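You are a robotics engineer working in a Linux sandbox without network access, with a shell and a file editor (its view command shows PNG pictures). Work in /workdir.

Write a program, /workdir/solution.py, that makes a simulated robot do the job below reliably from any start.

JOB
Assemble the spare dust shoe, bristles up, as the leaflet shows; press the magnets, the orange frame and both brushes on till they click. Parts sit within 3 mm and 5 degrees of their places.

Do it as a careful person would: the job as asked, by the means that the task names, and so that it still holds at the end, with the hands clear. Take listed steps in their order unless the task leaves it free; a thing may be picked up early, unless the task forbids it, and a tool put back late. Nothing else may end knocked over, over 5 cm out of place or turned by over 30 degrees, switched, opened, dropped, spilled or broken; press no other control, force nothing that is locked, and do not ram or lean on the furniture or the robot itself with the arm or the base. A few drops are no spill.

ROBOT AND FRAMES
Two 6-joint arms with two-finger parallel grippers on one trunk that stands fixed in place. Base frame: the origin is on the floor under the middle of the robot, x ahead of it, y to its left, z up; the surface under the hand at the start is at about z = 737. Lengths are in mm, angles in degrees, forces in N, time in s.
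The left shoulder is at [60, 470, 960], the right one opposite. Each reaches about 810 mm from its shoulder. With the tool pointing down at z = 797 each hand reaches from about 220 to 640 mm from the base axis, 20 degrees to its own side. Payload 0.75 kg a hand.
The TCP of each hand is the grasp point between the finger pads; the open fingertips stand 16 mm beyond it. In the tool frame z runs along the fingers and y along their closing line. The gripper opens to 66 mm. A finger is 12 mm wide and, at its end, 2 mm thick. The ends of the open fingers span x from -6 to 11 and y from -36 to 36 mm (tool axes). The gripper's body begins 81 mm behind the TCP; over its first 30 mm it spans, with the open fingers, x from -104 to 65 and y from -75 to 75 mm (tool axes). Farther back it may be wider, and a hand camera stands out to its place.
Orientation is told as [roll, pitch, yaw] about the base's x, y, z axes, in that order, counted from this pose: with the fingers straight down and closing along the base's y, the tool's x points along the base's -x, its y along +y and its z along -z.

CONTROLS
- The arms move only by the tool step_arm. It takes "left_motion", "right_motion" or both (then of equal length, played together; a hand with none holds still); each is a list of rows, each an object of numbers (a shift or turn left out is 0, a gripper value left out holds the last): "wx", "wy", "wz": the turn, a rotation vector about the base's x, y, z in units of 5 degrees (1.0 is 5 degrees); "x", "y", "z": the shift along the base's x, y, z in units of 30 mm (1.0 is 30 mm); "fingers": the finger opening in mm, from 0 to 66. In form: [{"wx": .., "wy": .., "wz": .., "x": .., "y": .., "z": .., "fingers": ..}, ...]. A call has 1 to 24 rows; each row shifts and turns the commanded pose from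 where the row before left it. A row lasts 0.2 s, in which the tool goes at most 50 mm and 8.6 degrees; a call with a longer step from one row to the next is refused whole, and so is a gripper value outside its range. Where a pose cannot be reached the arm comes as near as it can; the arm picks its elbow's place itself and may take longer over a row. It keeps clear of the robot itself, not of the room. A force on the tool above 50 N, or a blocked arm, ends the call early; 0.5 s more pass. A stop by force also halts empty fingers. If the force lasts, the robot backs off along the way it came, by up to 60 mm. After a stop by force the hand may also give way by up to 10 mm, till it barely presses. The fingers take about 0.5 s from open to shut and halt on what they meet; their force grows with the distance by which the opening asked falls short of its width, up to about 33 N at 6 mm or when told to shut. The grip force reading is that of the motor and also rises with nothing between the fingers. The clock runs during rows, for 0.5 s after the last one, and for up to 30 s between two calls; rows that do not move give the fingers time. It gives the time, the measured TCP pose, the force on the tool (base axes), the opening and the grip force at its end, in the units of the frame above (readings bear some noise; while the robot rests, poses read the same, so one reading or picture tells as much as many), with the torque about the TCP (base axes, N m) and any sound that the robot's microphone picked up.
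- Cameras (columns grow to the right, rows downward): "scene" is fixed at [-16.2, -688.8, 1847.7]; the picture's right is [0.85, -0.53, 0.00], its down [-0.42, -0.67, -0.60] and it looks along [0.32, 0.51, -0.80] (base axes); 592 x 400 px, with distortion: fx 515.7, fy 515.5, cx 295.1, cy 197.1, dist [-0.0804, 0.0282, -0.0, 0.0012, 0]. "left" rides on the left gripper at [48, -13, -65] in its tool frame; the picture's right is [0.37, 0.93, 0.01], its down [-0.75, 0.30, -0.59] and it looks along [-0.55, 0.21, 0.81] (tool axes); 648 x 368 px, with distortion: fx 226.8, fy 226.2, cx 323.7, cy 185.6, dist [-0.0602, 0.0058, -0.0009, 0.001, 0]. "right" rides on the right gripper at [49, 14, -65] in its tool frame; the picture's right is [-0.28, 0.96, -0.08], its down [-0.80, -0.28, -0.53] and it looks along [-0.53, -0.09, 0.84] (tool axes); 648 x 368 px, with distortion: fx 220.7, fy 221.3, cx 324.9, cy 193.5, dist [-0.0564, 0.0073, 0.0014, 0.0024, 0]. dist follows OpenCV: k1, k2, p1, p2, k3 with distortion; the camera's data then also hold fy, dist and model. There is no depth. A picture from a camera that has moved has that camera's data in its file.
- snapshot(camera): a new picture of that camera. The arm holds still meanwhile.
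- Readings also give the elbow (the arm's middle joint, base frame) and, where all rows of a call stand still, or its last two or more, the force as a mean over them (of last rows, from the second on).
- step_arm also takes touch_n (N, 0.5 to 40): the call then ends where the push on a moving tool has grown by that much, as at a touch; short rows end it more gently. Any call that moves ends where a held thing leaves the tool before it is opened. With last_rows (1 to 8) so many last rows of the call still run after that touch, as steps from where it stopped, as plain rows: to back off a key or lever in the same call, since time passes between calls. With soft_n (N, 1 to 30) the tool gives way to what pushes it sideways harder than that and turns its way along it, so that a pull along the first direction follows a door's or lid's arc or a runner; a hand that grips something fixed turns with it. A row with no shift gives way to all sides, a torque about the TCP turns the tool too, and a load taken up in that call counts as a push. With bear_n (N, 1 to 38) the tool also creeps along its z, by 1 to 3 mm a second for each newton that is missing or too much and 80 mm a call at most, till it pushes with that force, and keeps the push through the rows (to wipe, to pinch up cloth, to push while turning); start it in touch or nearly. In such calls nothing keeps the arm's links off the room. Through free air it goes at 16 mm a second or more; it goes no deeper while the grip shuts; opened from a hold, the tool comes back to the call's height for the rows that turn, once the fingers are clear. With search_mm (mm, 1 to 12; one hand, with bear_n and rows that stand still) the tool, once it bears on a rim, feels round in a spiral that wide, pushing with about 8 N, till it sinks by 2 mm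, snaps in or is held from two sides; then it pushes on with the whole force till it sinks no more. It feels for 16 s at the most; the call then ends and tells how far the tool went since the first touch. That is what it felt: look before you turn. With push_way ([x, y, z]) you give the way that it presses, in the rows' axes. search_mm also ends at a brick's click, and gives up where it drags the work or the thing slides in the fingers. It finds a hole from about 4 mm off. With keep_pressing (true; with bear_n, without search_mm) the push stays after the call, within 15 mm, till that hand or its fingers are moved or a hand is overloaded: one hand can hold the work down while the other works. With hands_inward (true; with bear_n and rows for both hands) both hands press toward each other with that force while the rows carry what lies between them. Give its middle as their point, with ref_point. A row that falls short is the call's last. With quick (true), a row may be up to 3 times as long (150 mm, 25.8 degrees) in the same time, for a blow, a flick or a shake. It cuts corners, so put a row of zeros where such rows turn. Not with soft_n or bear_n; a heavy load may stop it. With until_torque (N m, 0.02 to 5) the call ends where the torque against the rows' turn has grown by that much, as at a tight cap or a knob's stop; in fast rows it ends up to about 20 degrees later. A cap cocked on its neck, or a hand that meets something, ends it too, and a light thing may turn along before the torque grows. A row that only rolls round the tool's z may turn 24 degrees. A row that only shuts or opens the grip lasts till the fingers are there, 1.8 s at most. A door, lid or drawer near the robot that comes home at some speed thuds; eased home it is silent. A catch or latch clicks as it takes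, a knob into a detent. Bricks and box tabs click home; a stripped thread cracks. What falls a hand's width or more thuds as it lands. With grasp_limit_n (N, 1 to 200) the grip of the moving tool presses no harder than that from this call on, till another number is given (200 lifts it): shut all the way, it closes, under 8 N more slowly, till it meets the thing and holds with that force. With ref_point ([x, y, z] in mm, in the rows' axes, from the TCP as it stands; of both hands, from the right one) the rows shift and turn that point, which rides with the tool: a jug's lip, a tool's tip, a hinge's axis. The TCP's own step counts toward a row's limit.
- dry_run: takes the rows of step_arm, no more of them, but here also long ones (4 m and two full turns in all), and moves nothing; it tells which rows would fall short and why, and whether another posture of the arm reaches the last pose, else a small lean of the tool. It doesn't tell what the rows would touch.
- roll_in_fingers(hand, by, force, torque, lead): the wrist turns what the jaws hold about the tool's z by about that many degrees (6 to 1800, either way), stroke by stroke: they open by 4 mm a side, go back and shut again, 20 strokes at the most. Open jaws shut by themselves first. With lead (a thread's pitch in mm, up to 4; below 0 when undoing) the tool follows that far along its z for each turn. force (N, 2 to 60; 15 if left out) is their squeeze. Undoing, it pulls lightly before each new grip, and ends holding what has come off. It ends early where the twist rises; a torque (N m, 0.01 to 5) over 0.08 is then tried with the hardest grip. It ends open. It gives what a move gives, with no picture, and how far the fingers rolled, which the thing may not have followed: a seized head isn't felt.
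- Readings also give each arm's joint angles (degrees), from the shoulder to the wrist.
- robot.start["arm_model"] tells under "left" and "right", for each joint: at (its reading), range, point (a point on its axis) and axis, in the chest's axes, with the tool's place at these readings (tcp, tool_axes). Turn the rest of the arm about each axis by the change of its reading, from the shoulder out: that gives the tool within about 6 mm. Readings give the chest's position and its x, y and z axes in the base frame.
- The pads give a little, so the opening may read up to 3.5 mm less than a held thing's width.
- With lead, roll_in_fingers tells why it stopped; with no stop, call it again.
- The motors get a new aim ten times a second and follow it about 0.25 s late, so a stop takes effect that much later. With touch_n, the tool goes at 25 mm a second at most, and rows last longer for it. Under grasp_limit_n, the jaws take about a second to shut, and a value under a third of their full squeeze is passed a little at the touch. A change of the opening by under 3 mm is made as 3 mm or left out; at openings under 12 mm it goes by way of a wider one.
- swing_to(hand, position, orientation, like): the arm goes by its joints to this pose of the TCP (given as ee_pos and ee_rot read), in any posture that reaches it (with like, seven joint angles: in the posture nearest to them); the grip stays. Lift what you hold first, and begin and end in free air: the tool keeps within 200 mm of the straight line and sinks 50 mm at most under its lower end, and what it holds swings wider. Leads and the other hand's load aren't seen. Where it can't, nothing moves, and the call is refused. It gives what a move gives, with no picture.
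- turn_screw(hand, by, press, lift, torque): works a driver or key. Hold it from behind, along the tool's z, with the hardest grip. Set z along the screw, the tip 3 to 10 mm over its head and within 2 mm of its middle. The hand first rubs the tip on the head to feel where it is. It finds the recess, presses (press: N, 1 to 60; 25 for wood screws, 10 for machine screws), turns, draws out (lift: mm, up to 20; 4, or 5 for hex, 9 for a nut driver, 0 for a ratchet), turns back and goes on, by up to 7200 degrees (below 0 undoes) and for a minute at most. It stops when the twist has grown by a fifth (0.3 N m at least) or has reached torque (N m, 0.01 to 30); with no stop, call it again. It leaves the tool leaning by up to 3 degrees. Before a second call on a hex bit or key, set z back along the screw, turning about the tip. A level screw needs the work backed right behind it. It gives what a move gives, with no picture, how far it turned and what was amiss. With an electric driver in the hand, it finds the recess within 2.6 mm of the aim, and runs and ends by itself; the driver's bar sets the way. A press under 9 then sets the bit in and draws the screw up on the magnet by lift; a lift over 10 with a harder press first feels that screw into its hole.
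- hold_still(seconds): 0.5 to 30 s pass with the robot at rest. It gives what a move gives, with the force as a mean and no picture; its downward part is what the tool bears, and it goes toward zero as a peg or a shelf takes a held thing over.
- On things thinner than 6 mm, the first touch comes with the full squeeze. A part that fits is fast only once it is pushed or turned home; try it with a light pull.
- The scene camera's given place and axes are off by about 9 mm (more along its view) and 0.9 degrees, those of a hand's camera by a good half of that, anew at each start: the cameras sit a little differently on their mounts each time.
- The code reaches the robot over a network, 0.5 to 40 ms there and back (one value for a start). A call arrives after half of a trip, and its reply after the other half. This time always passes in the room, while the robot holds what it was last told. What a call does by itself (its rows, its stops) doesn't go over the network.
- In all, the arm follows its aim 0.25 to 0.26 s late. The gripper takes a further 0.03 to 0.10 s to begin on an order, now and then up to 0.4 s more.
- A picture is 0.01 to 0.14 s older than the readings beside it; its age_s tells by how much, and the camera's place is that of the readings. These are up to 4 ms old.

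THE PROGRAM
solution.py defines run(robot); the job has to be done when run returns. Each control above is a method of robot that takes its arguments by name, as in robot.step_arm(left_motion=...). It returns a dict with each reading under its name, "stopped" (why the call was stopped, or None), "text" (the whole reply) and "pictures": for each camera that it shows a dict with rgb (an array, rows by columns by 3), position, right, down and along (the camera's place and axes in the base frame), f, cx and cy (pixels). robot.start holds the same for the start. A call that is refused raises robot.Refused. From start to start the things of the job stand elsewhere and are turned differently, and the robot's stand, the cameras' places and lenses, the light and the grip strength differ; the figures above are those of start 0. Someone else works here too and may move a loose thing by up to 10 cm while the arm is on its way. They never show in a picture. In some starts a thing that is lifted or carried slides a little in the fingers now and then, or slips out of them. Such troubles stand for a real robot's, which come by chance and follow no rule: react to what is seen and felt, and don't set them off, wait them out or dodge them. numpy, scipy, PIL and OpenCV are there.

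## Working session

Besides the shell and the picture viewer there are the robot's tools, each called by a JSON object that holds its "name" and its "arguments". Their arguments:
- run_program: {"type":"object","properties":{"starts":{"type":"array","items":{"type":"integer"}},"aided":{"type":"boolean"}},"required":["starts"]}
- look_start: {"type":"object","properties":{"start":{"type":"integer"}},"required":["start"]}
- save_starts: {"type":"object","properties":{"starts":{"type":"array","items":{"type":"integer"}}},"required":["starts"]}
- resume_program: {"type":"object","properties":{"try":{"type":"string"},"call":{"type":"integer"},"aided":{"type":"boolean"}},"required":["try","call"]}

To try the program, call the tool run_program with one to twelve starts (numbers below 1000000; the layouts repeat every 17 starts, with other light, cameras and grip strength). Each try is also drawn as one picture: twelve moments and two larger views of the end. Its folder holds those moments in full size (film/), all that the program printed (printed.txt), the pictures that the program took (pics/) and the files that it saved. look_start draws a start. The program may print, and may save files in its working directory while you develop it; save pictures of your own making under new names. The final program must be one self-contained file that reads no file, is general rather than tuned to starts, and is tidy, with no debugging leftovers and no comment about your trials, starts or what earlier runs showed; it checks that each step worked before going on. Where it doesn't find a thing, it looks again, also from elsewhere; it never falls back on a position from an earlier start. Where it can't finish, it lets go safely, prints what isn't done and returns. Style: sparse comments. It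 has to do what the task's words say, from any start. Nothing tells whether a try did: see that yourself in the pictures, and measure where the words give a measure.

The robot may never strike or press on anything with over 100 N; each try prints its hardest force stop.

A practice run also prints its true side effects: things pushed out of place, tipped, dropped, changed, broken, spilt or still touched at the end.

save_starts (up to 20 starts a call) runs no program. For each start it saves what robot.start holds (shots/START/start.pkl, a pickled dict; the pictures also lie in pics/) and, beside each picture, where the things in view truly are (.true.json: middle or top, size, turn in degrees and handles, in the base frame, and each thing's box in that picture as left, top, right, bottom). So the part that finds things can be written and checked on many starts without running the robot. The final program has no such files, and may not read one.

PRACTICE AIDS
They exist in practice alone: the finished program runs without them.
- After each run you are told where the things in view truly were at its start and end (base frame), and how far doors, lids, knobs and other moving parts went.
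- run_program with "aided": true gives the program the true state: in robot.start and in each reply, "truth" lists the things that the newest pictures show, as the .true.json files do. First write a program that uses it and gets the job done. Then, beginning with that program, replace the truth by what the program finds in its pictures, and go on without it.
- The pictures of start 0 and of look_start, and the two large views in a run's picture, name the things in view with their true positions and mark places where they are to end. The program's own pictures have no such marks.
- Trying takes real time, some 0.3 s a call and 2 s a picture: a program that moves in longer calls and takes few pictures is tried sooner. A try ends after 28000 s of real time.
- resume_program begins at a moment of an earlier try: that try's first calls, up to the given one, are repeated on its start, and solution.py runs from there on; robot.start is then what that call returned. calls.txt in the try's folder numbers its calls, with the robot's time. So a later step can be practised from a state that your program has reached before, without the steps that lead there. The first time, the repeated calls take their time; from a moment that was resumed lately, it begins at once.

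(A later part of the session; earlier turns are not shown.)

View /tmp/a.png

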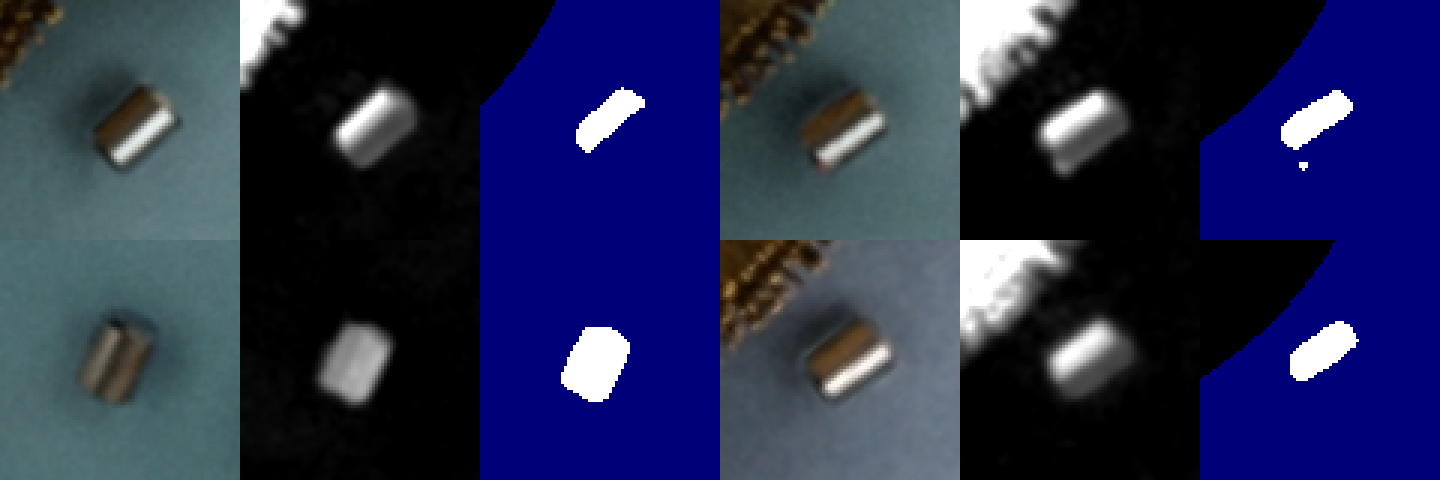

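```bash
cd /workdir && ls && wc -l src/*.py && cat dev/build.sh && cat src/4_*.py
```

```text
dev
pics
runs
shots
solution.py
src
start0
   102 src/1_math.py
   214 src/2_arm.py
   324 src/3_shapes.py
   437 src/4_vision.py
   348 src/5_bench.py
   242 src/6_hands.py
   202 src/7_handling.py
   319 src/8_job.py
  2188 total
#!/bin/bash
# build.sh [extra files appended after the library]
cd /workdir; cat src/[0-9]_*.py "$@" > solution.py; python3 -c "import ast;ast.parse(open('solution.py').read())"
# ---------------------------------------------------------------- pictures

CELL = 3.0
GRID = np.stack(np.meshgrid(np.arange(120, 840, CELL), np.arange(-450, 690, CELL), indexing='ij'), -1)
BRASS = 105.0


def ramp(value, low, high):
    return np.clip((value - low) / (high - low), 0, 1)


def disc(radius, cell=CELL):
    size = 2 * int(round(radius / cell)) + 1
    return cv2.getStructuringElement(cv2.MORPH_ELLIPSE, (size, size))


def opened(region, radius):
    return cv2.morphologyEx(np.uint8(region), cv2.MORPH_OPEN, disc(radius))


def closed(region, radius):
    return cv2.morphologyEx(np.uint8(region), cv2.MORPH_CLOSE, disc(radius))


class View:
    """A picture from a hand's camera; its place follows the arm's calibration."""

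    def __init__(self, arm, picture):
        self.arm, self.joints, self.opening = arm, arm.joints, arm.opening
        self.rgb = np.asarray(picture['rgb'], np.float32)
        self.size = self.rgb.shape[1::-1]
        self.focal = np.array([picture['f'], picture.get('fy', picture['f'])])
        self.centre = np.array([picture['cx'], picture['cy']])
        self.lens = np.array(picture.get('dist', np.zeros(5)), float)
        self.widest = max(np.linspace(0, 7, 71), key=lambda r: np.sqrt(r) * self.gain(r))
        self.locate()
        self.load = [arm.load.at(self.tool @ arm.load.pose)] if arm.load else []

    def locate(self):
        self.tool = self.arm.pose_at(self.joints)
        self.pose = self.tool @ self.arm.mount
        self.eye = self.pose[:3, 3]
        self.fingers = Part('fingers', Fingers(self.opening), T=self.tool)

    def gain(self, r):
        k1, k2, _, _, k3 = self.lens
        return 1 + r * (k1 + r * (k2 + r * k3))

    def project(self, points):
        local = (points - self.eye) @ self.pose[:3, :3]
        depth = np.maximum(local[..., 2], 1)
        x, y = local[..., 0] / depth, local[..., 1] / depth
        r = np.minimum(x * x + y * y, self.widest)
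        gain, near, (p1, p2) = self.gain(r), r < self.widest, self.lens[2:4]
        return np.stack([x * gain + near * (2 * p1 * x * y + p2 * (r + 2 * x * x)),
                         y * gain + near * (p1 * (r + 2 * y * y) + 2 * p2 * x * y)], -1) * self.focal + self.centre

    def inside(self, pixels, border=3):
        return ((pixels > border) & (pixels < np.array(self.size) - 1 - border)).all(-1)

    def sample(self, pixels, image=None):
        image = np.asarray(self.rgb if image is None else image, np.float32)
        return cv2.remap(image, pixels.astype(np.float32), None, cv2.INTER_LINEAR, borderMode=cv2.BORDER_REPLICATE)

    def hidden(self, points, things, margin=0.0):
        sight = self.eye - points
        length = norm(sight)[:, None]
        steps = np.minimum(np.r_[0.8, 1.6:60:1.8, 62:110:4], length)
        samples = points[:, None] + sight[:, None] * (steps / length)[..., None]
        covered = np.zeros(len(points), bool)
        for thing in things:
            covered |= thing.distance(samples).min(1) < margin
        return covered

    def behind(self, thing, points, margin=1.0, depth=135):
        sight = points - self.eye
        length = norm(sight)[:, None]
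        samples = self.eye + sight[:, None] * (np.minimum(np.linspace(12, depth, 62), length) / length)[..., None]
        return thing.distance(samples).min(1) < margin

    def rays(self, step):
        """A grid of pixels and the directions in which they look."""
        pixels = np.float32(np.dstack(np.meshgrid(*(np.arange(1.5, size, step) for size in self.size))))
        K = np.array([[self.focal[0], 0, self.centre[0]], [0, self.focal[1], self.centre[1]], [0, 0, 1]])
        plain = cv2.undistortPoints(pixels.reshape(-1, 1, 2), K, self.lens).reshape(-1, 2)
        rays = np.c_[plain, np.ones(len(plain))] @ self.pose[:3, :3].T
        return pixels, rays / norm(rays)[:, None]

    @cached_property
    def open_pixels(self):
        """1 where the fingers and their load leave the view free."""
        pixels, rays = self.rays(4)
        free = ~self.behind(self.fingers, self.eye + 250 * rays, 1.5)
        for load in self.load:
            free &= ~self.behind(load, self.eye + 250 * rays, 5, 250)
        return cv2.resize(free.reshape(pixels.shape[:2]).astype(np.float32), self.size)

    @cached_property
    def colours(self):
        """For each kind of surface, how much each pixel looks like it, judged against the table."""
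        rgb = cv2.GaussianBlur(self.rgb, (0, 0), 0.7)
        warm = greyness(rgb) - self.arm.table_tone
        bare = (np.abs(warm) < 12) & (rgb[..., 2] > 45) & (self.open_pixels > 0.9)
        red, green, blue = np.moveaxis(rgb / (np.median(rgb[bare], 0) if bare.sum() > 500 else 110), -1, 0)
        other, dim = np.maximum(ramp(warm, 14, 28), ramp(red, 1.55, 1.8)), ramp(blue, 0.62, 0.42)
        orange = ramp(warm, 80, 120) * ramp(red, 1.15, 1.45)
        marks = {'table': (1 - other) * (1 - dim), 'thing': ramp(warm, 14, 28),
                 'orange': orange, 'dark': dim * (1 - orange),
                 'white': other * ramp(np.minimum(green, blue + 0.2), 1.0, 1.25),
                 'metal': other * ramp(warm, 130, 100) * ramp(green, 0.25, 0.4)}
        return {name: np.float16(mark) for name, mark in marks.items()}

    def without(self, parts):
        """This view with what these parts cover left out."""
        view = copy(self)
        view.colours, view.open_pixels = self.colours, self.open_pixels.copy()
        for part in parts:
            pixels = self.project(apply(part.pose, part.volume(3)))
            mask = np.ones(self.rgb.shape[:2], np.uint8)
            mask[tuple(np.rint(pixels[self.inside(pixels, 0)]).astype(int).T[::-1])] = 0
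            view.open_pixels *= cv2.erode(mask, disc(2 + 4 * self.focal[0] / norm(part.place - self.eye), 1))
        return view

    def shows(self, point):
        pixel = self.project(point)
        return self.inside(pixel) and self.open_pixels[int(pixel[1]), int(pixel[0])] > 0.5

    def plan(self, image, z):
        """An image laid on the map's grid at the level z, and how much each cell of it counts."""
        points = np.dstack([GRID, np.full(GRID.shape[:2], z)])
        pixels = self.project(points)
        sharp = (self.eye[2] - z) / norm(points - self.eye) ** 3 * 1e5
        return self.sample(pixels, image), self.sample(pixels, self.open_pixels) * self.inside(pixels) * sharp

    def table_in(self, part):
        """The share of a part's bulk in whose place the table shows."""
        pixels = self.project(apply(part.pose[None], part.core()))
        return np.mean(self.sample(pixels, self.colours['table'] * self.open_pixels) * self.inside(pixels))

    def edges_of(self, part, others=()):
        """The part's visible outline, as points, tangents and outward directions in its own frame."""
        points, tangents, outward = part.shape.outline(apply(inv(part.pose), self.eye) / part.scale)
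        edge = points * part.scale, tangents, outward
        edge = chosen(edge, self.inside(self.project(apply(part.pose, edge[0]))))
        if isinstance(part.shape, Fingers) or not len(edge[0]):
            return edge
        world = apply(part.pose, edge[0])
        near = [other for other in [*others, *self.load]
                if other.name != part.name and norm(other.place - part.place) < 260]
        return chosen(edge, ~(self.hidden(world, [part], -0.15) | self.hidden(world, near, 0.5)
                              | self.behind(self.fingers, world)))

    def across(self, T, edge):
        """Pixels of an outline and its outward normals in the picture."""
        pixels = self.project(apply(T, edge[0]))
        along = self.project(apply(T, edge[0] + 0.05 * edge[1])) - pixels
        normals = along[..., ::-1] * [1, -1] / (norm(along)[..., None] + 1e-12)
        out = self.project(apply(T, edge[0] + 0.05 * edge[2])) - pixels
        return pixels, normals * np.sign((out * normals).sum(-1))[..., None]

    def seek(self, pixels, normals, tone, radius):
        """For each outline point, the offset of the best matching edge along its normal, or nan."""
        steps = np.arange(-radius - 2.5, radius + 2.51, 0.25)
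        profile = tone(self.sample(pixels[:, None] + normals[:, None] * steps[None, :, None]))
        slope = -4 * gaussian_filter1d(profile, 2.6, axis=1, order=1)
        peaks = (slope >= np.roll(slope, 1, 1)) & (slope > np.roll(slope, -1, 1)) & (np.abs(steps) <= radius)
        merit = np.where(peaks, slope, 0) * np.exp(-0.5 * (steps / radius) ** 2)
        best, row = merit.argmax(1).clip(1, len(steps) - 2), np.arange(len(pixels))
        a, b, c = slope[row, best - 1], slope[row, best], slope[row, best + 1]
        offset = steps[best] + 0.125 * (a - c) / np.minimum(a - 2 * b + c, -1e-6)
        return np.where((merit[row, best] > 0) & (b > 4.5), offset, np.nan)


class Match:
    """A part's pose fitted to the edges in pictures, near a prior pose with the given spread."""
    whole = True

    def __init__(self, views, part, spread, others=(), point=None, start=None, radii=(7, 4, 2.5, 1.5)):
        point = part.middle if point is None else point
        prior = np.zeros((7, 7))
        prior[:6, :6] = np.diag(1 / np.square(spread)) if np.ndim(spread) == 1 else inv(spread)
        prior[6, 6] = 1 / 0.2 ** 2
        T, bloom = part.pose if start is None else start, 0.0
        self.camera, self.shape = views[0].pose, part.shape
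        self.pose, self.share, self.count, self.error, self.information = T, 0.0, 0, 9.0, prior[:6, :6]
        for radius in radii:
            found, expected = [], 0
            for view in views:
                edge = view.edges_of(part.at(T), others)
                if len(edge[0]):
                    pixels, normals = view.across(T, edge)
                    offset = view.seek(pixels, normals, part.shape.tone, radius)
                    expected += len(offset)
                    found.append((view,) + chosen((edge[0], pixels + normals * offset[:, None], normals),
                                                  np.isfinite(offset)))
            if sum(len(item[1]) for item in found) < 6:
                self.share, self.count = 0.0, 0
                return
            for _ in range(4):
                J, miss = joined(*(self.linearised(T, point, *item) for item in found))
                miss = miss - bloom
                weight = 1 / (1 + (miss / (radius / 4)) ** 2) / max(0.5, radius / 5) ** 2
                H = J.T @ (J * weight[:, None]) + prior
                step = np.linalg.solve(H, J.T @ (miss * weight) - prior @ np.r_[gap(part.pose, T, point), bloom])
                T, bloom = twisted(T, step[:6], point), bloom + step[6]
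            self.pose, self.information = T, inv(inv(H)[:6, :6])
            self.count = int((np.abs(miss) < 0.8).sum())
            self.share, self.error = self.count / expected, float(np.median(np.abs(miss)))

    @property
    def sure(self):
        return self.count > 12 and self.share > (0.7 if self.shape.symmetry == 1 and self.count < 25 else 0.55)

    @staticmethod
    def linearised(T, point, view, points, targets, normals):
        world = apply(T, points)
        pixels = view.project(world)
        slope = ((view.project(world + 0.01 * np.eye(3)[:, None]) - pixels) * normals).sum(-1).T / 0.01
        return (np.c_[slope, np.cross(world - apply(T, point), slope), np.ones(len(world))],
                ((targets - pixels) * normals).sum(1))


class Blob:
    """A magnet's form and pose, from the patch that it makes against the table."""
    step = 0.5

    def __init__(self, view, part, others, off):
        self.shape, self.pose, self.share, self.whole = part.shape, part.pose, 0.0, True
        sight = part.place - view.eye
        axes, steps = np.linalg.svd([sight])[2][1:], np.arange(-off - 14, off + 14, self.step)
        rays = sight + np.stack(np.meshgrid(steps, steps), -1) @ axes
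        for patch, free in self.patches(view, part, rays, others):
            ray = rays[patch].mean(0)
            if norm(ray - sight) > off + 5:
                continue
            for shape, yaw in [(Magnet(), 0)] + [(LyingMagnet(), yaw) for yaw in range(-90, 90, 3)]:
                T = part.pose @ turn('z', yaw * DEG)
                edge = apply(T, shape.outline(apply(inv(T), view.eye))[0] * part.scale) - view.eye
                offset = ray * edge[:, 2].mean() / ray[2] - edge.mean(0)
                plane = (edge + offset) @ axes.T * (sight @ sight) / ((edge + offset) @ sight)[:, None]
                hull = cv2.convexHull(np.int32(16 * (plane - steps[0]) / self.step))
                model = cv2.blur(cv2.fillConvexPoly(np.zeros(patch.shape), hull, 1, shift=4), (3, 3))
                share = (model * patch).sum() / ((model * model + patch - model * patch) * (0.3 + 0.7 * free)).sum()
                share -= 0.05 * (type(shape) is not type(part.shape))
                if share > self.share:
                    self.shape, self.pose, self.share = shape, shift(*offset) @ T, share
                    self.whole = cv2.dilate(np.uint8(patch), disc(1, 1))[~free].sum() * self.step < 5

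    @property
    def sure(self):
        return self.share > 0.66

    def patches(self, view, part, rays, others):
        """The small grey patches among these rays, each with the rays that nothing else stands in."""
        pixels = view.project(view.eye + rays)
        ground = view.eye + rays * np.clip((part.pose[2, 3] - view.eye[2]) / rays[..., 2:], 1, 2)
        free = view.inside(pixels) & (view.sample(pixels, view.open_pixels) > 0.9)
        free[free] = ~view.hidden(ground[free], [other for other in others if other.distance(part.place) < 70], 1.5)
        if free.mean() < 0.2:
            return
        warm = greyness(cv2.GaussianBlur(view.sample(pixels), (0, 0), 0.9))
        warm -= np.percentile(warm[free], 40)
        thing = (warm > 17).astype(np.uint8)
        free &= cv2.dilate(cv2.erode(thing, disc(10, self.step)), disc(11.5, self.step)) == 0
        count, labels = cv2.connectedComponents(thing * free)
        for patch in (labels == label for label in range(1, count)):
            patch &= warm > 0.5 * np.percentile(warm[patch], 80).clip(0, BRASS)
            if 25 < patch.sum() * self.step ** 2 < 240 and np.percentile(warm[patch], 30) < BRASS:
                yield patch, free


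def best_of(matches):
    return max(matches, key=lambda match: match.share)


def contrast(view, part, poses, others=(), reach=1.5):
    """How well the part's outline, as seen at its present pose, meets edges at each of these poses."""
    edge = view.edges_of(part, others)
    if len(edge[0]) < 6:
        return np.zeros(len(poses))
    edge = chosen(edge, slice(None, None, len(edge[0]) // 70 + 1))
    pixels, normals = view.across(poses, edge)
    inner, outer = (part.shape.tone(view.sample(pixels + side * reach * normals)) for side in (-1, 1))
    return (np.tanh((inner - outer) / 30) * view.inside(pixels)).mean(1)


def likeness(views, part, poses):
    """For each pose, the share of the part's bulk in whose place its colour shows."""
    world = apply(poses, part.core()[:90])
    votes, weights = 0.5, 1.0
    for view in views:
        pixels = view.project(world)
        weight = view.sample(pixels, view.open_pixels) * view.inside(pixels) * 300 / norm(part.place - view.eye)
        votes += (view.sample(pixels, view.colours[part.shape.colour]) * weight).sum(1)
        weights += weight.sum(1)
    return votes / weights


def drift(before, after, brush):
    """A held brush's pose in the fingers, followed by its bristles from one view to the next, or None."""
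    def relief(view):
        tone = cv2.GaussianBlur(np.log(view.rgb[..., 1].clip(0, 100) + 10), (0, 0), 0.8)
        return np.uint8(128 + 127 * np.tanh(2 * (tone - cv2.GaussianBlur(tone, (0, 0), 10))))

    def flow(a, b, pixels):
        return cv2.calcOpticalFlowPyrLK(relief(a), relief(b), pixels, None, winSize=(21, 21), maxLevel=3)

    def motion(x):
        return twisted(np.eye(4), x * [2, 0.5, 2, 2 * DEG, 6 * DEG, 1.2 * DEG], TIP - 5 * UP)

    def misses(x):
        return before.project(apply(before.tool @ motion(x) @ inv(before.tool), points[good])) - targets[good]

    pixels, rays = before.rays(8)
    samples = before.eye + rays[:, None] * np.arange(12, 130)[:, None]
    hits = brush.at(before.tool @ brush.pose).distance(samples) < 0
    points = samples[np.arange(len(rays)), hits.argmax(1)]
    points, pixels = chosen((points, pixels.reshape(-1, 2)), hits.any(1) & ~before.behind(before.fingers, points, 3))
    if len(points) < 40:
        return None
    targets, found, _ = flow(before, after, pixels)
    good = (found.ravel() > 0) & (norm(flow(after, before, targets)[0] - pixels) < 1)
    x = np.zeros(6)
    for scale in (8, 1.5):
        x = least_squares(lambda x: np.append(misses(x), np.tile(x, 12)), x, loss='cauchy', f_scale=scale).x
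    return motion(x) @ brush.pose if (norm(misses(x)) < 2).sum() > 0.12 * len(points) else None


def along_spokes(view, grille):
    """The grille's pose, turned so that its x axis runs along one of the eight spokes."""
    angle = np.tile(np.arange(96) * np.pi / 48, 3)
    ring = np.c_[np.cos(angle), np.sin(angle)] * np.repeat([12, 14, 16], 96)[:, None]
    points = apply(grille.pose, np.c_[ring, np.full(len(ring), Grille.deck)] * grille.scale)
    pixels = view.project(points)
    shown = view.inside(pixels) & ~view.behind(view.fingers, points) & ~view.hidden(points + UP, [grille])
    if shown.sum() < 60:
        return grille.pose
    tone = greyness(view.sample(pixels[None]))[0, shown]
    return grille.pose @ turn('z', np.angle((tone - tone.mean()) @ np.exp(8j * angle[shown])) / 8)


def spread(level, height, tilt, yaw):
    return np.array([level, level, height, tilt * DEG, tilt * DEG, yaw * DEG])


def vagueness(view, part, doubt, others=()):
    """How many mm a part may still be off after a match in this view."""
    edge = view.edges_of(part, others)
    J = Match.linearised(part.pose, Frame.middle, view, edge[0], *view.across(part.pose, edge))[0][:, :6]
    return np.sqrt(inv(np.diag(doubt ** -2) + J.T @ J / 8).diagonal() @ [1, 1, 0, 0, 0, NARROW_END ** 2])


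def find_mount(views):
    """Moves the camera to where the fingers' outline shows it to sit; returns how sure that is."""
    view = copy(views[0])
    view.rgb = np.sqrt(np.mean([other.rgb ** 2 for other in views], 0))
    view.pose, view.eye = view.arm.mount, view.arm.mount[:3, 3]
    fingers = view.fingers.at(np.eye(4))
    steps = np.arange(-18, 18.1, 2.0)
    poses = shift(*np.array(list(itertools.product(steps, steps[1:-1], steps))).T)
    best = np.argsort(-contrast(view, fingers, poses, reach=2.5))[:6]
    match = max((Match([view], fingers, spread(6, 6, 0.4, 0.4), point=view.eye, start=poses[i]) for i in best),
                key=lambda match: match.count - 20 * match.error)
    view.arm.mount = inv(match.pose) @ view.pose
    return match


def candidates(views, part, level, count=3, allowed=1.0):
    """The likeliest poses of a part on the table, by its colour inside and the table's around it."""
    shape = part.shape

    def merged(colour, heights):
        plans = [view.plan(view.colours[colour], level + z * part.scale) for view in views for z in heights]
        return ((sum(a * w for a, w in plans) + 0.008) / (sum(w for _, w in plans) + 0.02)).astype(np.float32)

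    inside = merged(shape.colour, shape.shows_at)
    outside = merged('table', shape.shows_at if part.is_magnet else [0])
    if isinstance(shape, Frame):
        outside = np.maximum(outside, 0.9 - 1.25 * inside)
    half = 33 if shape.symmetry == 1 else 14
    x, y = np.mgrid[-half:half + 1, -half:half + 1] * CELL / part.scale
    yaws = np.arange(0, max(2 * np.pi / shape.symmetry, 0.01), (10 if shape.symmetry == 1 else 45) * DEG)
    scores = []
    for yaw in yaws:
        distance = shape.distance(x * np.cos(yaw) + y * np.sin(yaw) + shape.middle[0],
                                  y * np.cos(yaw) - x * np.sin(yaw), np.full(x.shape, 4.0))
        core, halo = ramp(distance, 1.5, -1.5), ramp(np.abs(distance - 8), 5, 3)
        scores.append(cv2.filter2D(inside, -1, core / core.sum()) * cv2.filter2D(outside, -1, halo / halo.sum()))
    best, which = np.max(scores, 0) * allowed, np.argmax(scores, 0)
    for _ in range(count):
        cell = np.unravel_index(best.argmax(), best.shape)
        if best[cell] > 0.12:
            yield best[cell], flat(*GRID[cell], level, yaws[which[cell]]) @ shift(-part.middle[0], 0, 0)
        best[norm(GRID - GRID[cell]) < 20] = 0


def sighting(view, part, level):
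    """The body or the frame in one picture, while the camera's place is still uncertain."""
    matches = []
    for _, T in candidates([view], part, level, 2):
        for yaw in (0, np.pi):
            guess = part.at(twisted(T, np.r_[0, 0, 0, 0, 0, yaw], part.middle))
            matches.append(Match([view], guess, spread(20, 20, 5, 15), radii=(10, 10, 7, 7, 4, 4, 2.5, 1.5)))
    return max((match for match in matches if match.share > 0.75 and match.count > 90),
               key=lambda match: match.count, default=None)


def calibrate(mounts, sightings, level):
    """Fits both arms' errors, the table's level and the kit's scale to the sightings that agree."""
    names = sorted({part.name for _, part, _ in sightings})
    latest = {part.name: match.pose for _, part, match in sightings}
    x = np.r_[level, 0.97, np.zeros(30), np.ravel([np.r_[latest[n][:2, 3], yaw_of(latest[n])] for n in names])]
    floor = np.diag(np.square(spread(0.35, 0.35, 0.12, 0.12)))
    used = [(view, part, inv(match.camera) @ match.pose, np.linalg.cholesky(inv(inv(match.information) + floor)).T)
            for view, part, match in sightings]

    def misses(x):
        rows, priors = [], [[(x[0] - level) / 20, (x[1] - 0.97) / 0.05]]
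        for (arm, (mount, root)), values in zip(mounts.items(), x[2:32].reshape(2, 15)):
            arm.offsets, arm.shoulder = values[:6] * DEG, arm.told_shoulder + values[6:9]
            arm.mount = twisted(mount, np.linalg.solve(root, values[9:]), ORIGIN)
            priors.append(values / np.r_[0.8, 0.25, 0.5, 2.5, 2, 3, 5, 4, 1.2, np.full(6, 0.7)])
        for view, part, seen, root in used:
            camera = view.arm.pose_at(view.joints) @ view.arm.mount
            px, py, yaw = x[32:].reshape(-1, 3)[names.index(part.name)]
            measured = camera @ pose(seen[:3, :3], seen[:3, 3] * x[1] / part.scale)
            rows.append(root @ gap(flat(px, py, x[0], yaw), measured, part.shape.middle * x[1]))
        return np.array(rows), np.concatenate(priors)

    while True:
        x = least_squares(lambda x: np.append(*misses(x)), x, loss='soft_l1', f_scale=2, x_scale='jac', max_nfev=40).x
        errors = norm(misses(x)[0])
        if errors.max() < 7 or len(used) < 5:
            return x[0], x[1]
        used.pop(errors.argmax())
```

```bash
cd /workdir && cat src/5_*.py src/1_*.py
```

```text
# ---------------------------------------------------------------- the bench

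HOVER, CARRY, ROOM, SHADOW = 75.0, 28.0, 14.0, 27.0
PLATFORM_EDGE, PLATFORM_TOP = 212.0, 838.0


def box(x0, x1, y, z0, z1):
    """Points on the skin of a box that lies evenly about y = 0."""
    axes = [np.linspace(a, b, int((b - a) / 22) + 2) for a, b in ((x0, x1), (-y, y), (z0, z1))]
    return np.array([p for p in itertools.product(*axes) if p[0] in (x0, x1) or abs(p[1]) == y or p[2] == z1])


HAND_SKIN = np.vstack([box(-30, 30, 75, -105, -65), box(-104, -40, 22, -135, -93), box(40, 66, 30, -85, -55),
                       box(-38, 38, 38, -225, -150)[::2]])


def finger_edges(opening):
    back = np.array([0, 6, 14, 26, 42, 62.0])
    x0, x1, y0, y1 = Fingers(opening).section(back)
    return np.vstack([np.c_[x, side * y, TIP[2] - back] for x in (x0, x1) for y in (y0, y1) for side in (1, -1)])


def on_map(chart, points):
    cells = np.rint((points[..., :2] - GRID[0, 0]) / CELL).astype(int)
    return chart[cells[..., 0].clip(0, chart.shape[0] - 1), cells[..., 1].clip(0, chart.shape[1] - 1)]


class Bench:
    """The table, the kit on it and whatever else stands there."""

    def __init__(self, level, scale):
        self.level, self.scale = level, scale
        self.body = Part('body', Body(), scale)
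        self.frame = Part('frame', Frame(), scale, seat=(0, 0, 16))
        self.brushes = [Part('wide brush', Brush(45, 1), scale, seat=(0, 0, 26)),
                        Part('narrow brush', Brush(47, -1), scale, seat=(0, 0, 26))]
        self.inserts = [Part('collar', Collar(), scale, seat=(0, 0, 4)),
                        Part('grille', Grille(), scale, seat=(SPAN, 0, 10))]
        self.magnets = [Part(name, LyingMagnet(), scale, seat=(*socket, 10))
                        for name, socket in zip(('first magnet', 'second magnet'), SOCKETS)]
        self.parts = [self.body, self.frame, *self.brushes, *self.inserts, *self.magnets]
        self.steps = [*self.magnets, *self.inserts, self.frame, *self.brushes]
        self.shoe = [self.body]
        self.fixed = np.zeros(GRID.shape[:2], np.float32)
        self.bare = np.ones(GRID.shape[:2], np.uint8)
        self.foreign = np.zeros(GRID.shape[:2], bool)

    def others(self, part):
        return [other for other in self.parts if other is not part and other.pose is not None]

    def company(self, part, T):
        """What may hide a part that lies at this pose."""
        if part not in self.shoe:
            return self.others(part)
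        return ([member.at(T @ inv(part.seat) @ member.seat) for member in self.shoe]
                + [other.at(other.last) for other in self.loose() if other.last is not None])

    @property
    def anchor(self):
        """The part by which the shoe is best seen."""
        return self.landmarks()[0]

    def landmarks(self):
        return [part for part in (self.frame, self.body, *self.brushes) if part in self.shoe]

    def loose(self):
        return [part for part in self.parts if part not in self.shoe]

    def askew(self, part):
        """Whether a loose part rests on something other than the table."""
        return part.pose[2, 3] > self.level + 2 or tilt_of(part.pose) > 2 * DEG

    def levelled(self, part, T):
        return flat(*T[:2, 3], self.level + part.seat[2, 3] * (part in self.shoe), yaw_of(T))

    def place(self, part, T):
        """Sets a part's pose; the parts of the shoe go together."""
        for member in self.shoe if part in self.shoe else [part]:
            member.pose = None
            if T is not None:
                member.pose = member.last = T @ inv(part.seat) @ member.seat

    def join(self, part):
        self.shoe.append(part)
        self.place(self.body, self.body.last)

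    def presume_on_seat(self, part):
        """Metal hardly shows on the body: a part lost over its seat is placed there, for the fingers to feel."""
        if part.shape.colour != 'metal' or self.body.pose is None or not self.askew(part.at(part.last)):
            return False
        seat = self.body.pose @ part.seat
        if norm((part.last - seat)[:2, 3]) < 14:
            part.shape = Magnet() if part.is_magnet else part.shape
            self.place(part, seat)
        return part.pose is not None

    def footprint(self, part):
        """The distance of each cell of the map from a part."""
        return part.distance(np.dstack([GRID, np.full(GRID.shape[:2], part.pose[2, 3] + 4)]))

    def chart(self, views, likely_bare=False):
        """Maps the free table, and the height of all that is no part, from where the table shows."""
        views = [view.without(self.others(None)) for view in views]

        def shows(z, benefit=-0.03):
            plans = [view.plan(view.colours['table'] - 0.35, self.level + z) for view in views]
            return (sum(vote * np.sqrt(weight) for vote, weight in plans) + benefit > 0).astype(np.uint8)

        nearest = np.min([self.footprint(part) for part in self.others(None)], 0)
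        bare = opened(shows(0, 0.06 * ((nearest < 50) | likely_bare) - 0.03) | (nearest < 8), 6)
        patches = cv2.findContours(closed(opened(bare, 9), 45), cv2.RETR_EXTERNAL, cv2.CHAIN_APPROX_SIMPLE)[0]
        table = cv2.fillConvexPoly(np.zeros_like(bare), cv2.convexHull(max(patches, key=cv2.contourArea)), 1)
        self.bare = cv2.medianBlur(bare | (nearest < SHADOW), 3) * table
        height = np.full(table.shape, 290.0)
        for z in (90, 70, 56, 44, 34, 26, 18):
            height[shows(z) > 0] = z
        # What hides much of the table, as a leaflet does, leans back from its foot.
        taken = (self.bare == 0) & (np.cumsum(cv2.erode(table, disc(15)), 0) > 0)
        taken &= table + opened(taken, 45) > 0
        depth = GRID[..., 0] - np.maximum.accumulate(GRID[..., 0] * ~taken)
        self.fixed = (np.minimum(height, 30 + 2.2 * depth) * taken).astype(np.float32)
        self.fixed[GRID[..., 0] < PLATFORM_EDGE] = PLATFORM_TOP - self.level

    def revise(self, views):
        """Takes off the map what has gone; with all parts found, whatever else stands there is foreign."""
        bare, fixed, complete = self.bare, self.fixed, self.others(None) == self.parts
        self.chart(views, bare)
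        come = opened(self.fixed * cv2.erode(bare, disc(12)) * complete > 0, 6) > 0
        gone = (self.bare > 0) & (self.fixed == 0)
        self.fixed, self.bare = np.where(come, self.fixed, fixed * ~gone), (self.bare | bare) * ~come
        self.foreign = (opened(self.fixed * (1 - self.bare) > 0, 12) > 0) & (self.foreign | complete)

    def guesses(self, views, part, region=True):
        """Where a part may lie in these views, best first, each with a mark from 0 to 1."""
        others, found = self.others(part), []
        rivals = [other for other in others if part.shape.colour in ('metal', other.shape.colour)]
        allowed = closed(self.bare, 30) * region * ~self.foreign
        for other in rivals:
            allowed = allowed * (self.footprint(other) > 3)
        if part.is_magnet:
            allowed = allowed * (room_in(opened(self.fixed > 0, 15) == 0) > 10)
        clear = [view.without(others) for view in views] if part.is_magnet else views
        for score, T in candidates(clear, part, self.levelled(part, np.eye(4))[2, 3], 6 + 14 * part.is_magnet, allowed):
            guess = part.at(T)
            if part.is_magnet:
                ranges = [norm(view.eye - guess.place) + 999 * (not view.shows(guess.place)) for view in clear]
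                match = best_of(Blob(views[k], guess, others, 6) for k in np.argsort(ranges)[:3])
            else:
                match = Match(views, guess, spread(5, 0.5, 0.1, 10), self.company(part, T), radii=(5, 4, 2.5, 2.5, 1.5))
            points = apply(match.pose, part.volume(4))
            if all((other.distance(points) < 0).mean() < 0.15 for other in rivals):
                found.append((score * max(match.share, 0.6 * (part in self.shoe[1:])), self.levelled(part, match.pose)))
        return sorted(found, key=lambda guess: -guess[0])

    def match(self, view, part, T, off):
        """The best match for a part shifted and turned a little from a pose, at the same level."""
        part, others = part.at(T), self.company(part, T)
        if part.is_magnet:
            return Blob(view, part, others, off)
        steps = np.linspace(-off, off, 2 * int(off / 1.2) + 1)
        yaws = np.linspace(-off, off, 5) if part.shape.symmetry == 1 else [0]
        starts = []
        for yaw in yaws:
            turned = twisted(T, np.r_[0, 0, 0, 0, 0, yaw * DEG], part.middle)
            poses = shift(*np.array(list(itertools.product(steps, steps))).T, 0) @ turned
            scores = contrast(view, part.at(turned), poses, others, reach=2.0)
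            starts.append((scores.max(), poses[scores.argmax()]))
        doubt = spread(off / 2, 0.02, 0.01, max(yaws[-1] / 2, 0.01))
        return best_of(Match([view], part, doubt, others, start=start, radii=(4, 2.5, 1.5))
                       for start in (T, max(starts, key=lambda item: item[0])[1]))

    def resting(self, part, near):
        """Poses round about a place, in each of which a part rests on whatever stands there."""
        steps, yaws = np.arange(-40, 41, 4.0), np.arange(0, max(2 * np.pi / part.shape.symmetry, 0.01), 10 * DEG)
        x, y, yaw = np.array(list(itertools.product(steps + near[0], steps + near[1], yaws))).T
        turned = turn('z', yaw) @ shift(-part.middle[0], 0, 0)
        sole = part.volume(3)
        sole = apply(turned, RANDOM.permutation(sole[sole[:, 2] < 1])[:70])
        ground = self.level + on_map(self.heights([part], 0), sole + np.c_[x, y, 0 * x][:, None])
        tips = np.array([np.eye(4)] + [pose(rot(tilt * DEG * turn('z', way * DEG)[:3, 0]), ORIGIN)
                                       for tilt in range(5, 36, 6) for way in range(0, 360, 20)])
        heights = np.array([(ground - sole @ tip[2, :3]).max(1) for tip in tips])
        return shift(x, y, heights.min(0)) @ tips[heights.argmin(0)] @ turned

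    def fits_in(self, part):
        """Whether a part keeps out of the table, the other parts and the things that are not of the kit."""
        points = apply(part.pose, part.core())
        gaps = [other.distance(points) for other in self.others(None) if other.name != part.name]
        buried = np.min([points[:, 2] - self.level, *gaps], 0) < -2
        return buried.mean() < 0.02 and on_map(self.foreign, points).mean() < 0.6

    def identify(self, views, part, T):
        """Places a part that lies somewhere near a pose, flat or on what stands there; False if it is not seen."""
        view, recent, guess = views[-1], views[-7:], part.at(T)
        starts = [self.levelled(part, T)] + [T for _, T in self.guesses([view], part, around(guess.place, 35))[:2]]
        if part in self.shoe[1:]:
            matches = [(self.match(view, mark, start @ inv(part.seat) @ mark.seat, 6), mark)
                       for start in starts for mark in self.landmarks()]
            match, mark = max(matches, key=lambda item: item[0].sure * item[0].count)
            self.place(mark, self.levelled(mark, match.pose) if match.sure else None)
            return match.sure
        if isinstance(part.shape, Collar) and self.body.pose is not None and self.body.distance(guess.place) < 35:
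            starts.append(self.body.pose @ part.seat)
        level = [self.match(view, part, start, 6) for start in starts]
        marks = {match: match.share + 0.1 for match in level if match.sure}
        if not part.is_magnet and (part not in self.shoe or len(self.shoe) == 1):
            marks = {match: mark for match, mark in marks.items() if self.fits_in(part.at(match.pose))}
            if max(marks.values(), default=0) < 0.95:
                poses, others = self.resting(part, guess.place), self.others(part)
                for start in poses[np.argsort(-likeness(recent, guess, poses))[:16]]:
                    match = Match([view], part.at(start), spread(3, 2, 3, 5), others, radii=(7, 4, 4, 2.5, 1.5))
                    if match.sure and self.fits_in(part.at(match.pose)):
                        marks[match] = match.share
                marks = {match: mark + likeness(recent, guess, match.pose[None])[0] for match, mark in marks.items()}
        if marks:
            match = max(marks, key=marks.get)
            part.shape, levelled = match.shape, self.levelled(part, match.pose)
            flat_on_table = norm(gap(levelled, match.pose, part.middle) / spread(9, 3, 3, 9)) < 1
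            self.place(part, levelled if flat_on_table else match.pose)
        return bool(marks)

    def track(self, view, part, off):
        """Updates a part that lies about where it was; False if it is not seen there."""
        match = self.match(view, part, part.pose, off)
        if not match.whole or part.is_magnet and off < 4 and 0.5 < match.share < 0.8:
            return True
        if not match.sure or type(match.shape) is not type(part.shape):
            return False
        self.place(part, twisted(part.pose, gap(part.pose, match.pose, part.middle) * [1, 1, 0, 0, 0, 1], part.middle))
        if isinstance(part.shape, Grille):
            part.pose = along_spokes(view, part)
        return True

    def follow(self, view, part, off):
        """Tracks a loose part, or the shoe by whichever of its large parts shows; True if it was seen."""
        if part in self.shoe:
            return any(self.track(view, mark, off) for mark in self.landmarks())
        # A dark part's edges can vanish in its own shadow.
        return (self.track(view, part, off)
                or part.shape.colour == 'dark' and likeness([view], part, part.pose[None])[0] > 0.86)

    def on_pegs(self, view, brush):
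        """Whether both ends of a fitted brush show where the frame's pegs are."""
        match = best_of(Match([view], brush, spread(3, 2, 3, 4), self.others(brush), radii=radii)
                        for radii in ((4, 2.5, 1.5), (10, 7, 4, 2.5, 1.5)))
        holes = brush.shape.holes * brush.scale
        return match.share > 0.65 and norm((apply(match.pose, holes) - apply(brush.pose, holes))[:, :2]).max() < 3

    def surprise(self, view):
        """What has changed, if the view shows the table in a part's place or a thing on the free table."""
        for part in self.others(None):
            if part.shape.colour != 'metal' and norm(part.place - view.eye) < 320 and view.table_in(part) > 0.35:
                return f'the {part.name} has moved'
        thing, weight = view.plan(view.colours['thing'], self.level)
        new = (thing > 0.8) & (weight > 0.5) & (cv2.erode(self.bare, disc(12)) > 0)
        cells = np.c_[GRID[new], np.full(new.sum(), self.level + 1)]
        rays = cells[:, None] + (view.eye - cells)[:, None] * np.linspace(0, 1, 50)[:, None]
        new[new] = headroom(cv2.dilate(self.skyline(), disc(21)), rays) > 0
        return 'something stands on the free table' if opened(new, 6).sum() > 50 else None

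    def heights(self, skipped, pegs):
        """The height above the table of all parts but the skipped ones."""
        heights = np.zeros_like(self.fixed)
        for part in self.parts:
            T = part.last if part in self.shoe else part.pose
            if T is not None and part not in skipped:
                top = T[2, 3] - self.level + (part.shape.height + pegs * (part is self.frame)) * part.scale
                heights = np.maximum(heights, np.float32(top) * (self.footprint(part.at(T)) < 1.5))
        return heights

    def skyline(self, skipped=()):
        return np.maximum(self.fixed, self.heights(skipped, PEG)) + np.float32(self.level)

    def spots(self, part, count, region=True, skipped=()):
        """Poses with room for a part in a region of the table."""
        skipped = [other for other in self.parts if other.name == part.name or other in skipped]
        free = cv2.erode(self.bare, disc(ROOM)) * region * (self.skyline(skipped) < self.level + 1)
        room = room_in(free)
        if room.max() <= ROOM:
            raise Failed(f'no room for the {part.name}')
        points = part.volume(6)
        cells = RANDOM.choice(GRID[room > ROOM], 12000)
        poses = flat(*cells.T, self.level, RANDOM.uniform(-np.pi, np.pi, len(cells))) @ shift(-part.middle[0], 0, 0)
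        for point in points[points[:, 2] < 1][::2]:
            poses = poses[on_map(room, apply(poses, point)) > ROOM]
        return poses[:count]

    def detour(self, part, spots):
        """The cost of carrying a part to each spot and on to the body, and of leaving it near an edge."""
        places = apply(spots, part.middle)
        edge = on_map(room_in(self.bare), places)
        return (norm(places - part.place) + norm(places - self.body.last[:3, 3])) / 600 + 0.8 * ramp(edge, 110, 30)


def room_in(region):
    return cv2.distanceTransform(region.astype(np.uint8), cv2.DIST_L2, 5).clip(0, len(GRID)) * CELL


def around(point, radius):
    return norm(GRID - point[:2]) < radius


def headroom(chart, points):
    return (points[..., 2] - on_map(chart, points)).min(-1)


class Grips:
    """The ways to hold a part, as tool poses in its frame, leaning about the closing line."""

    def __init__(self, bench, part, grips=None, leans=(0, -12, 12, -24, 24, -36, 36), margin=16):
        rows = itertools.product(part.shape.grips if grips is None else grips, (0, np.pi), leans)
        x, y, z, across, width, half_turn, lean = np.array([(*grip, a, b * DEG) for grip, a, b in rows]).T
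        self.poses = (flat(x * part.scale, y * part.scale, z * part.scale, across + half_turn - np.pi / 2)
                      @ shift(3 * np.sin(lean), 0, 4.9 * np.abs(np.sin(lean))) @ turn('y', -lean) @ DOWN @ shift(*-TIP))
        self.bench, self.part, self.lean, self.width = bench, part, np.abs(lean), width * part.scale
        self.lever = np.hypot(x - part.shape.middle[0], y)
        self.skew = np.abs(np.sin(2 * across)) * (part.shape.symmetry == 2)
        self.fingers = np.array([finger_edges(min(w + margin, WIDE_OPEN)) for w in self.width])

    @cached_property
    def strain(self):
        """How likely the part is to turn in each grip: by its weight, or because the fingers' shafts meet it."""
        points = self.part.volume(2)
        clash = np.array([-Fingers(width).distance(*apply(inv(T), points).T).min()
                          for T, width in zip(self.poses, self.width)])
        return 0.025 * self.lever + 2 * self.skew + 0.4 * (clash - 1.5).clip(0) ** 2

    def costs(self, arm, poses, skipped, only=True):
        """How awkward each grip is with the part at each pose; infinite where the hand does not get there."""
        skyline = self.bench.skyline(skipped[:1])
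        tight, *roomy = (cv2.dilate(skyline, disc(room)) for room in (15, 30, 54))
        beside = cv2.dilate(self.bench.skyline(skipped), disc(6))
        costs = np.full((len(poses), len(self.poses)), np.inf)
        pairs = np.argwhere(np.broadcast_to(only, costs.shape))
        for batch in np.array_split(pairs, len(pairs) // 3000 + 1):
            tools = np.asarray(poses)[batch[:, 0]] @ self.poses[batch[:, 1]]
            q = arm.solve(tools)
            fits = in_range(q, 3 * DEG) & in_range(arm.solve(raised(tools, HOVER)), 1 * DEG)
            batch, tools, q = chosen((batch, tools, q), fits)
            skin, fingers = apply(tools, HAND_SKIN), apply(tools, self.fingers[batch[:, 1]])
            cost = (sum(0.4 * ramp(headroom(chart, skin), 12, 0) for chart in roomy)
                    + 0.5 * ramp(q[:, 2], 62 * DEG, 39 * DEG) + 0.5 * ramp(q[:, 4], 35 * DEG, 17 * DEG)
                    + 0.2 * ramp(np.abs(q[:, 5]), 90 * DEG, 170 * DEG) + 0.3 * np.abs(q[:, 3]))
            clear = (headroom(tight, skin) > 7) & (headroom(beside, fingers) > 0)
            costs[tuple(batch[clear].T)] = cost[clear]
        return costs


"""Assembles the spare dust shoe: magnets, collar and grille, frame, brushes.

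Lengths are in mm, angles in radians, poses are 4 x 4 matrices.
"""
import itertools
from contextlib import suppress
from copy import copy
from functools import cached_property

import cv2
import numpy as np
from scipy.ndimage import gaussian_filter1d, maximum_filter1d
from scipy.optimize import least_squares
from scipy.spatial.transform import Rotation

DEG = np.pi / 180
UP = np.array([0.0, 0.0, 1.0])
ORIGIN = np.zeros(3)
RANDOM = np.random.default_rng(0)


class Failed(Exception):
    """A step did not work; it may be tried again."""


# ---------------------------------------------------------------- poses

def rot(vector):
    return cv2.Rodrigues(np.array(vector, float))[0]


def rotvec(matrix):
    return Rotation.from_matrix(matrix).as_rotvec()


def pose(rotation, position):
    T = np.eye(4)
    T[:3, :3], T[:3, 3] = rotation, position
    return T


def shift(x, y, z):
    x, y, z = np.broadcast_arrays(x, y, z)
    T = np.tile(np.eye(4), x.shape + (1, 1))
    T[..., 0, 3], T[..., 1, 3], T[..., 2, 3] = x, y, z
    return T


def turn(axis, angle):
    i, j = {'x': (1, 2), 'y': (2, 0), 'z': (0, 1)}[axis]
    T = np.tile(np.eye(4), np.shape(angle) + (1, 1))
    T[..., i, i] = T[..., j, j] = np.cos(angle)
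    T[..., j, i] = np.sin(angle)
    T[..., i, j] = -T[..., j, i]
    return T


def flat(x, y, z, yaw):
    return shift(x, y, z) @ turn('z', yaw)


def raised(T, height):
    return shift(0, 0, height) @ T


def yaw_of(T):
    return np.arctan2(T[..., 1, 0], T[..., 0, 0])


def tilt_of(T):
    return np.arccos(np.clip(np.abs(T[..., 2, 2]), 0, 1))


def wrap(angle, period=2 * np.pi):
    return (angle + period / 2) % period - period / 2


def apply(T, points):
    points = np.asarray(points, float)
    if points.ndim == 1:
        return T[..., :3, :3] @ points + T[..., :3, 3]
    return points @ np.swapaxes(T[..., :3, :3], -1, -2) + T[..., None, :3, 3]


def twisted(T, twist, point):
    """T shifted and turned (base axes) about a point given in its own frame."""
    R = rot(twist[3:]) @ T[:3, :3]
    return pose(R, apply(T, point) + twist[:3] - R @ point)


def gap(A, B, point=ORIGIN):
    """The twist about a point of their own frame that takes A to B."""
    return np.r_[apply(B, point) - apply(A, point), rotvec(B[:3, :3] @ A[:3, :3].T)]


def norm(v):
    return np.linalg.norm(v, axis=-1)


inv = np.linalg.inv
```

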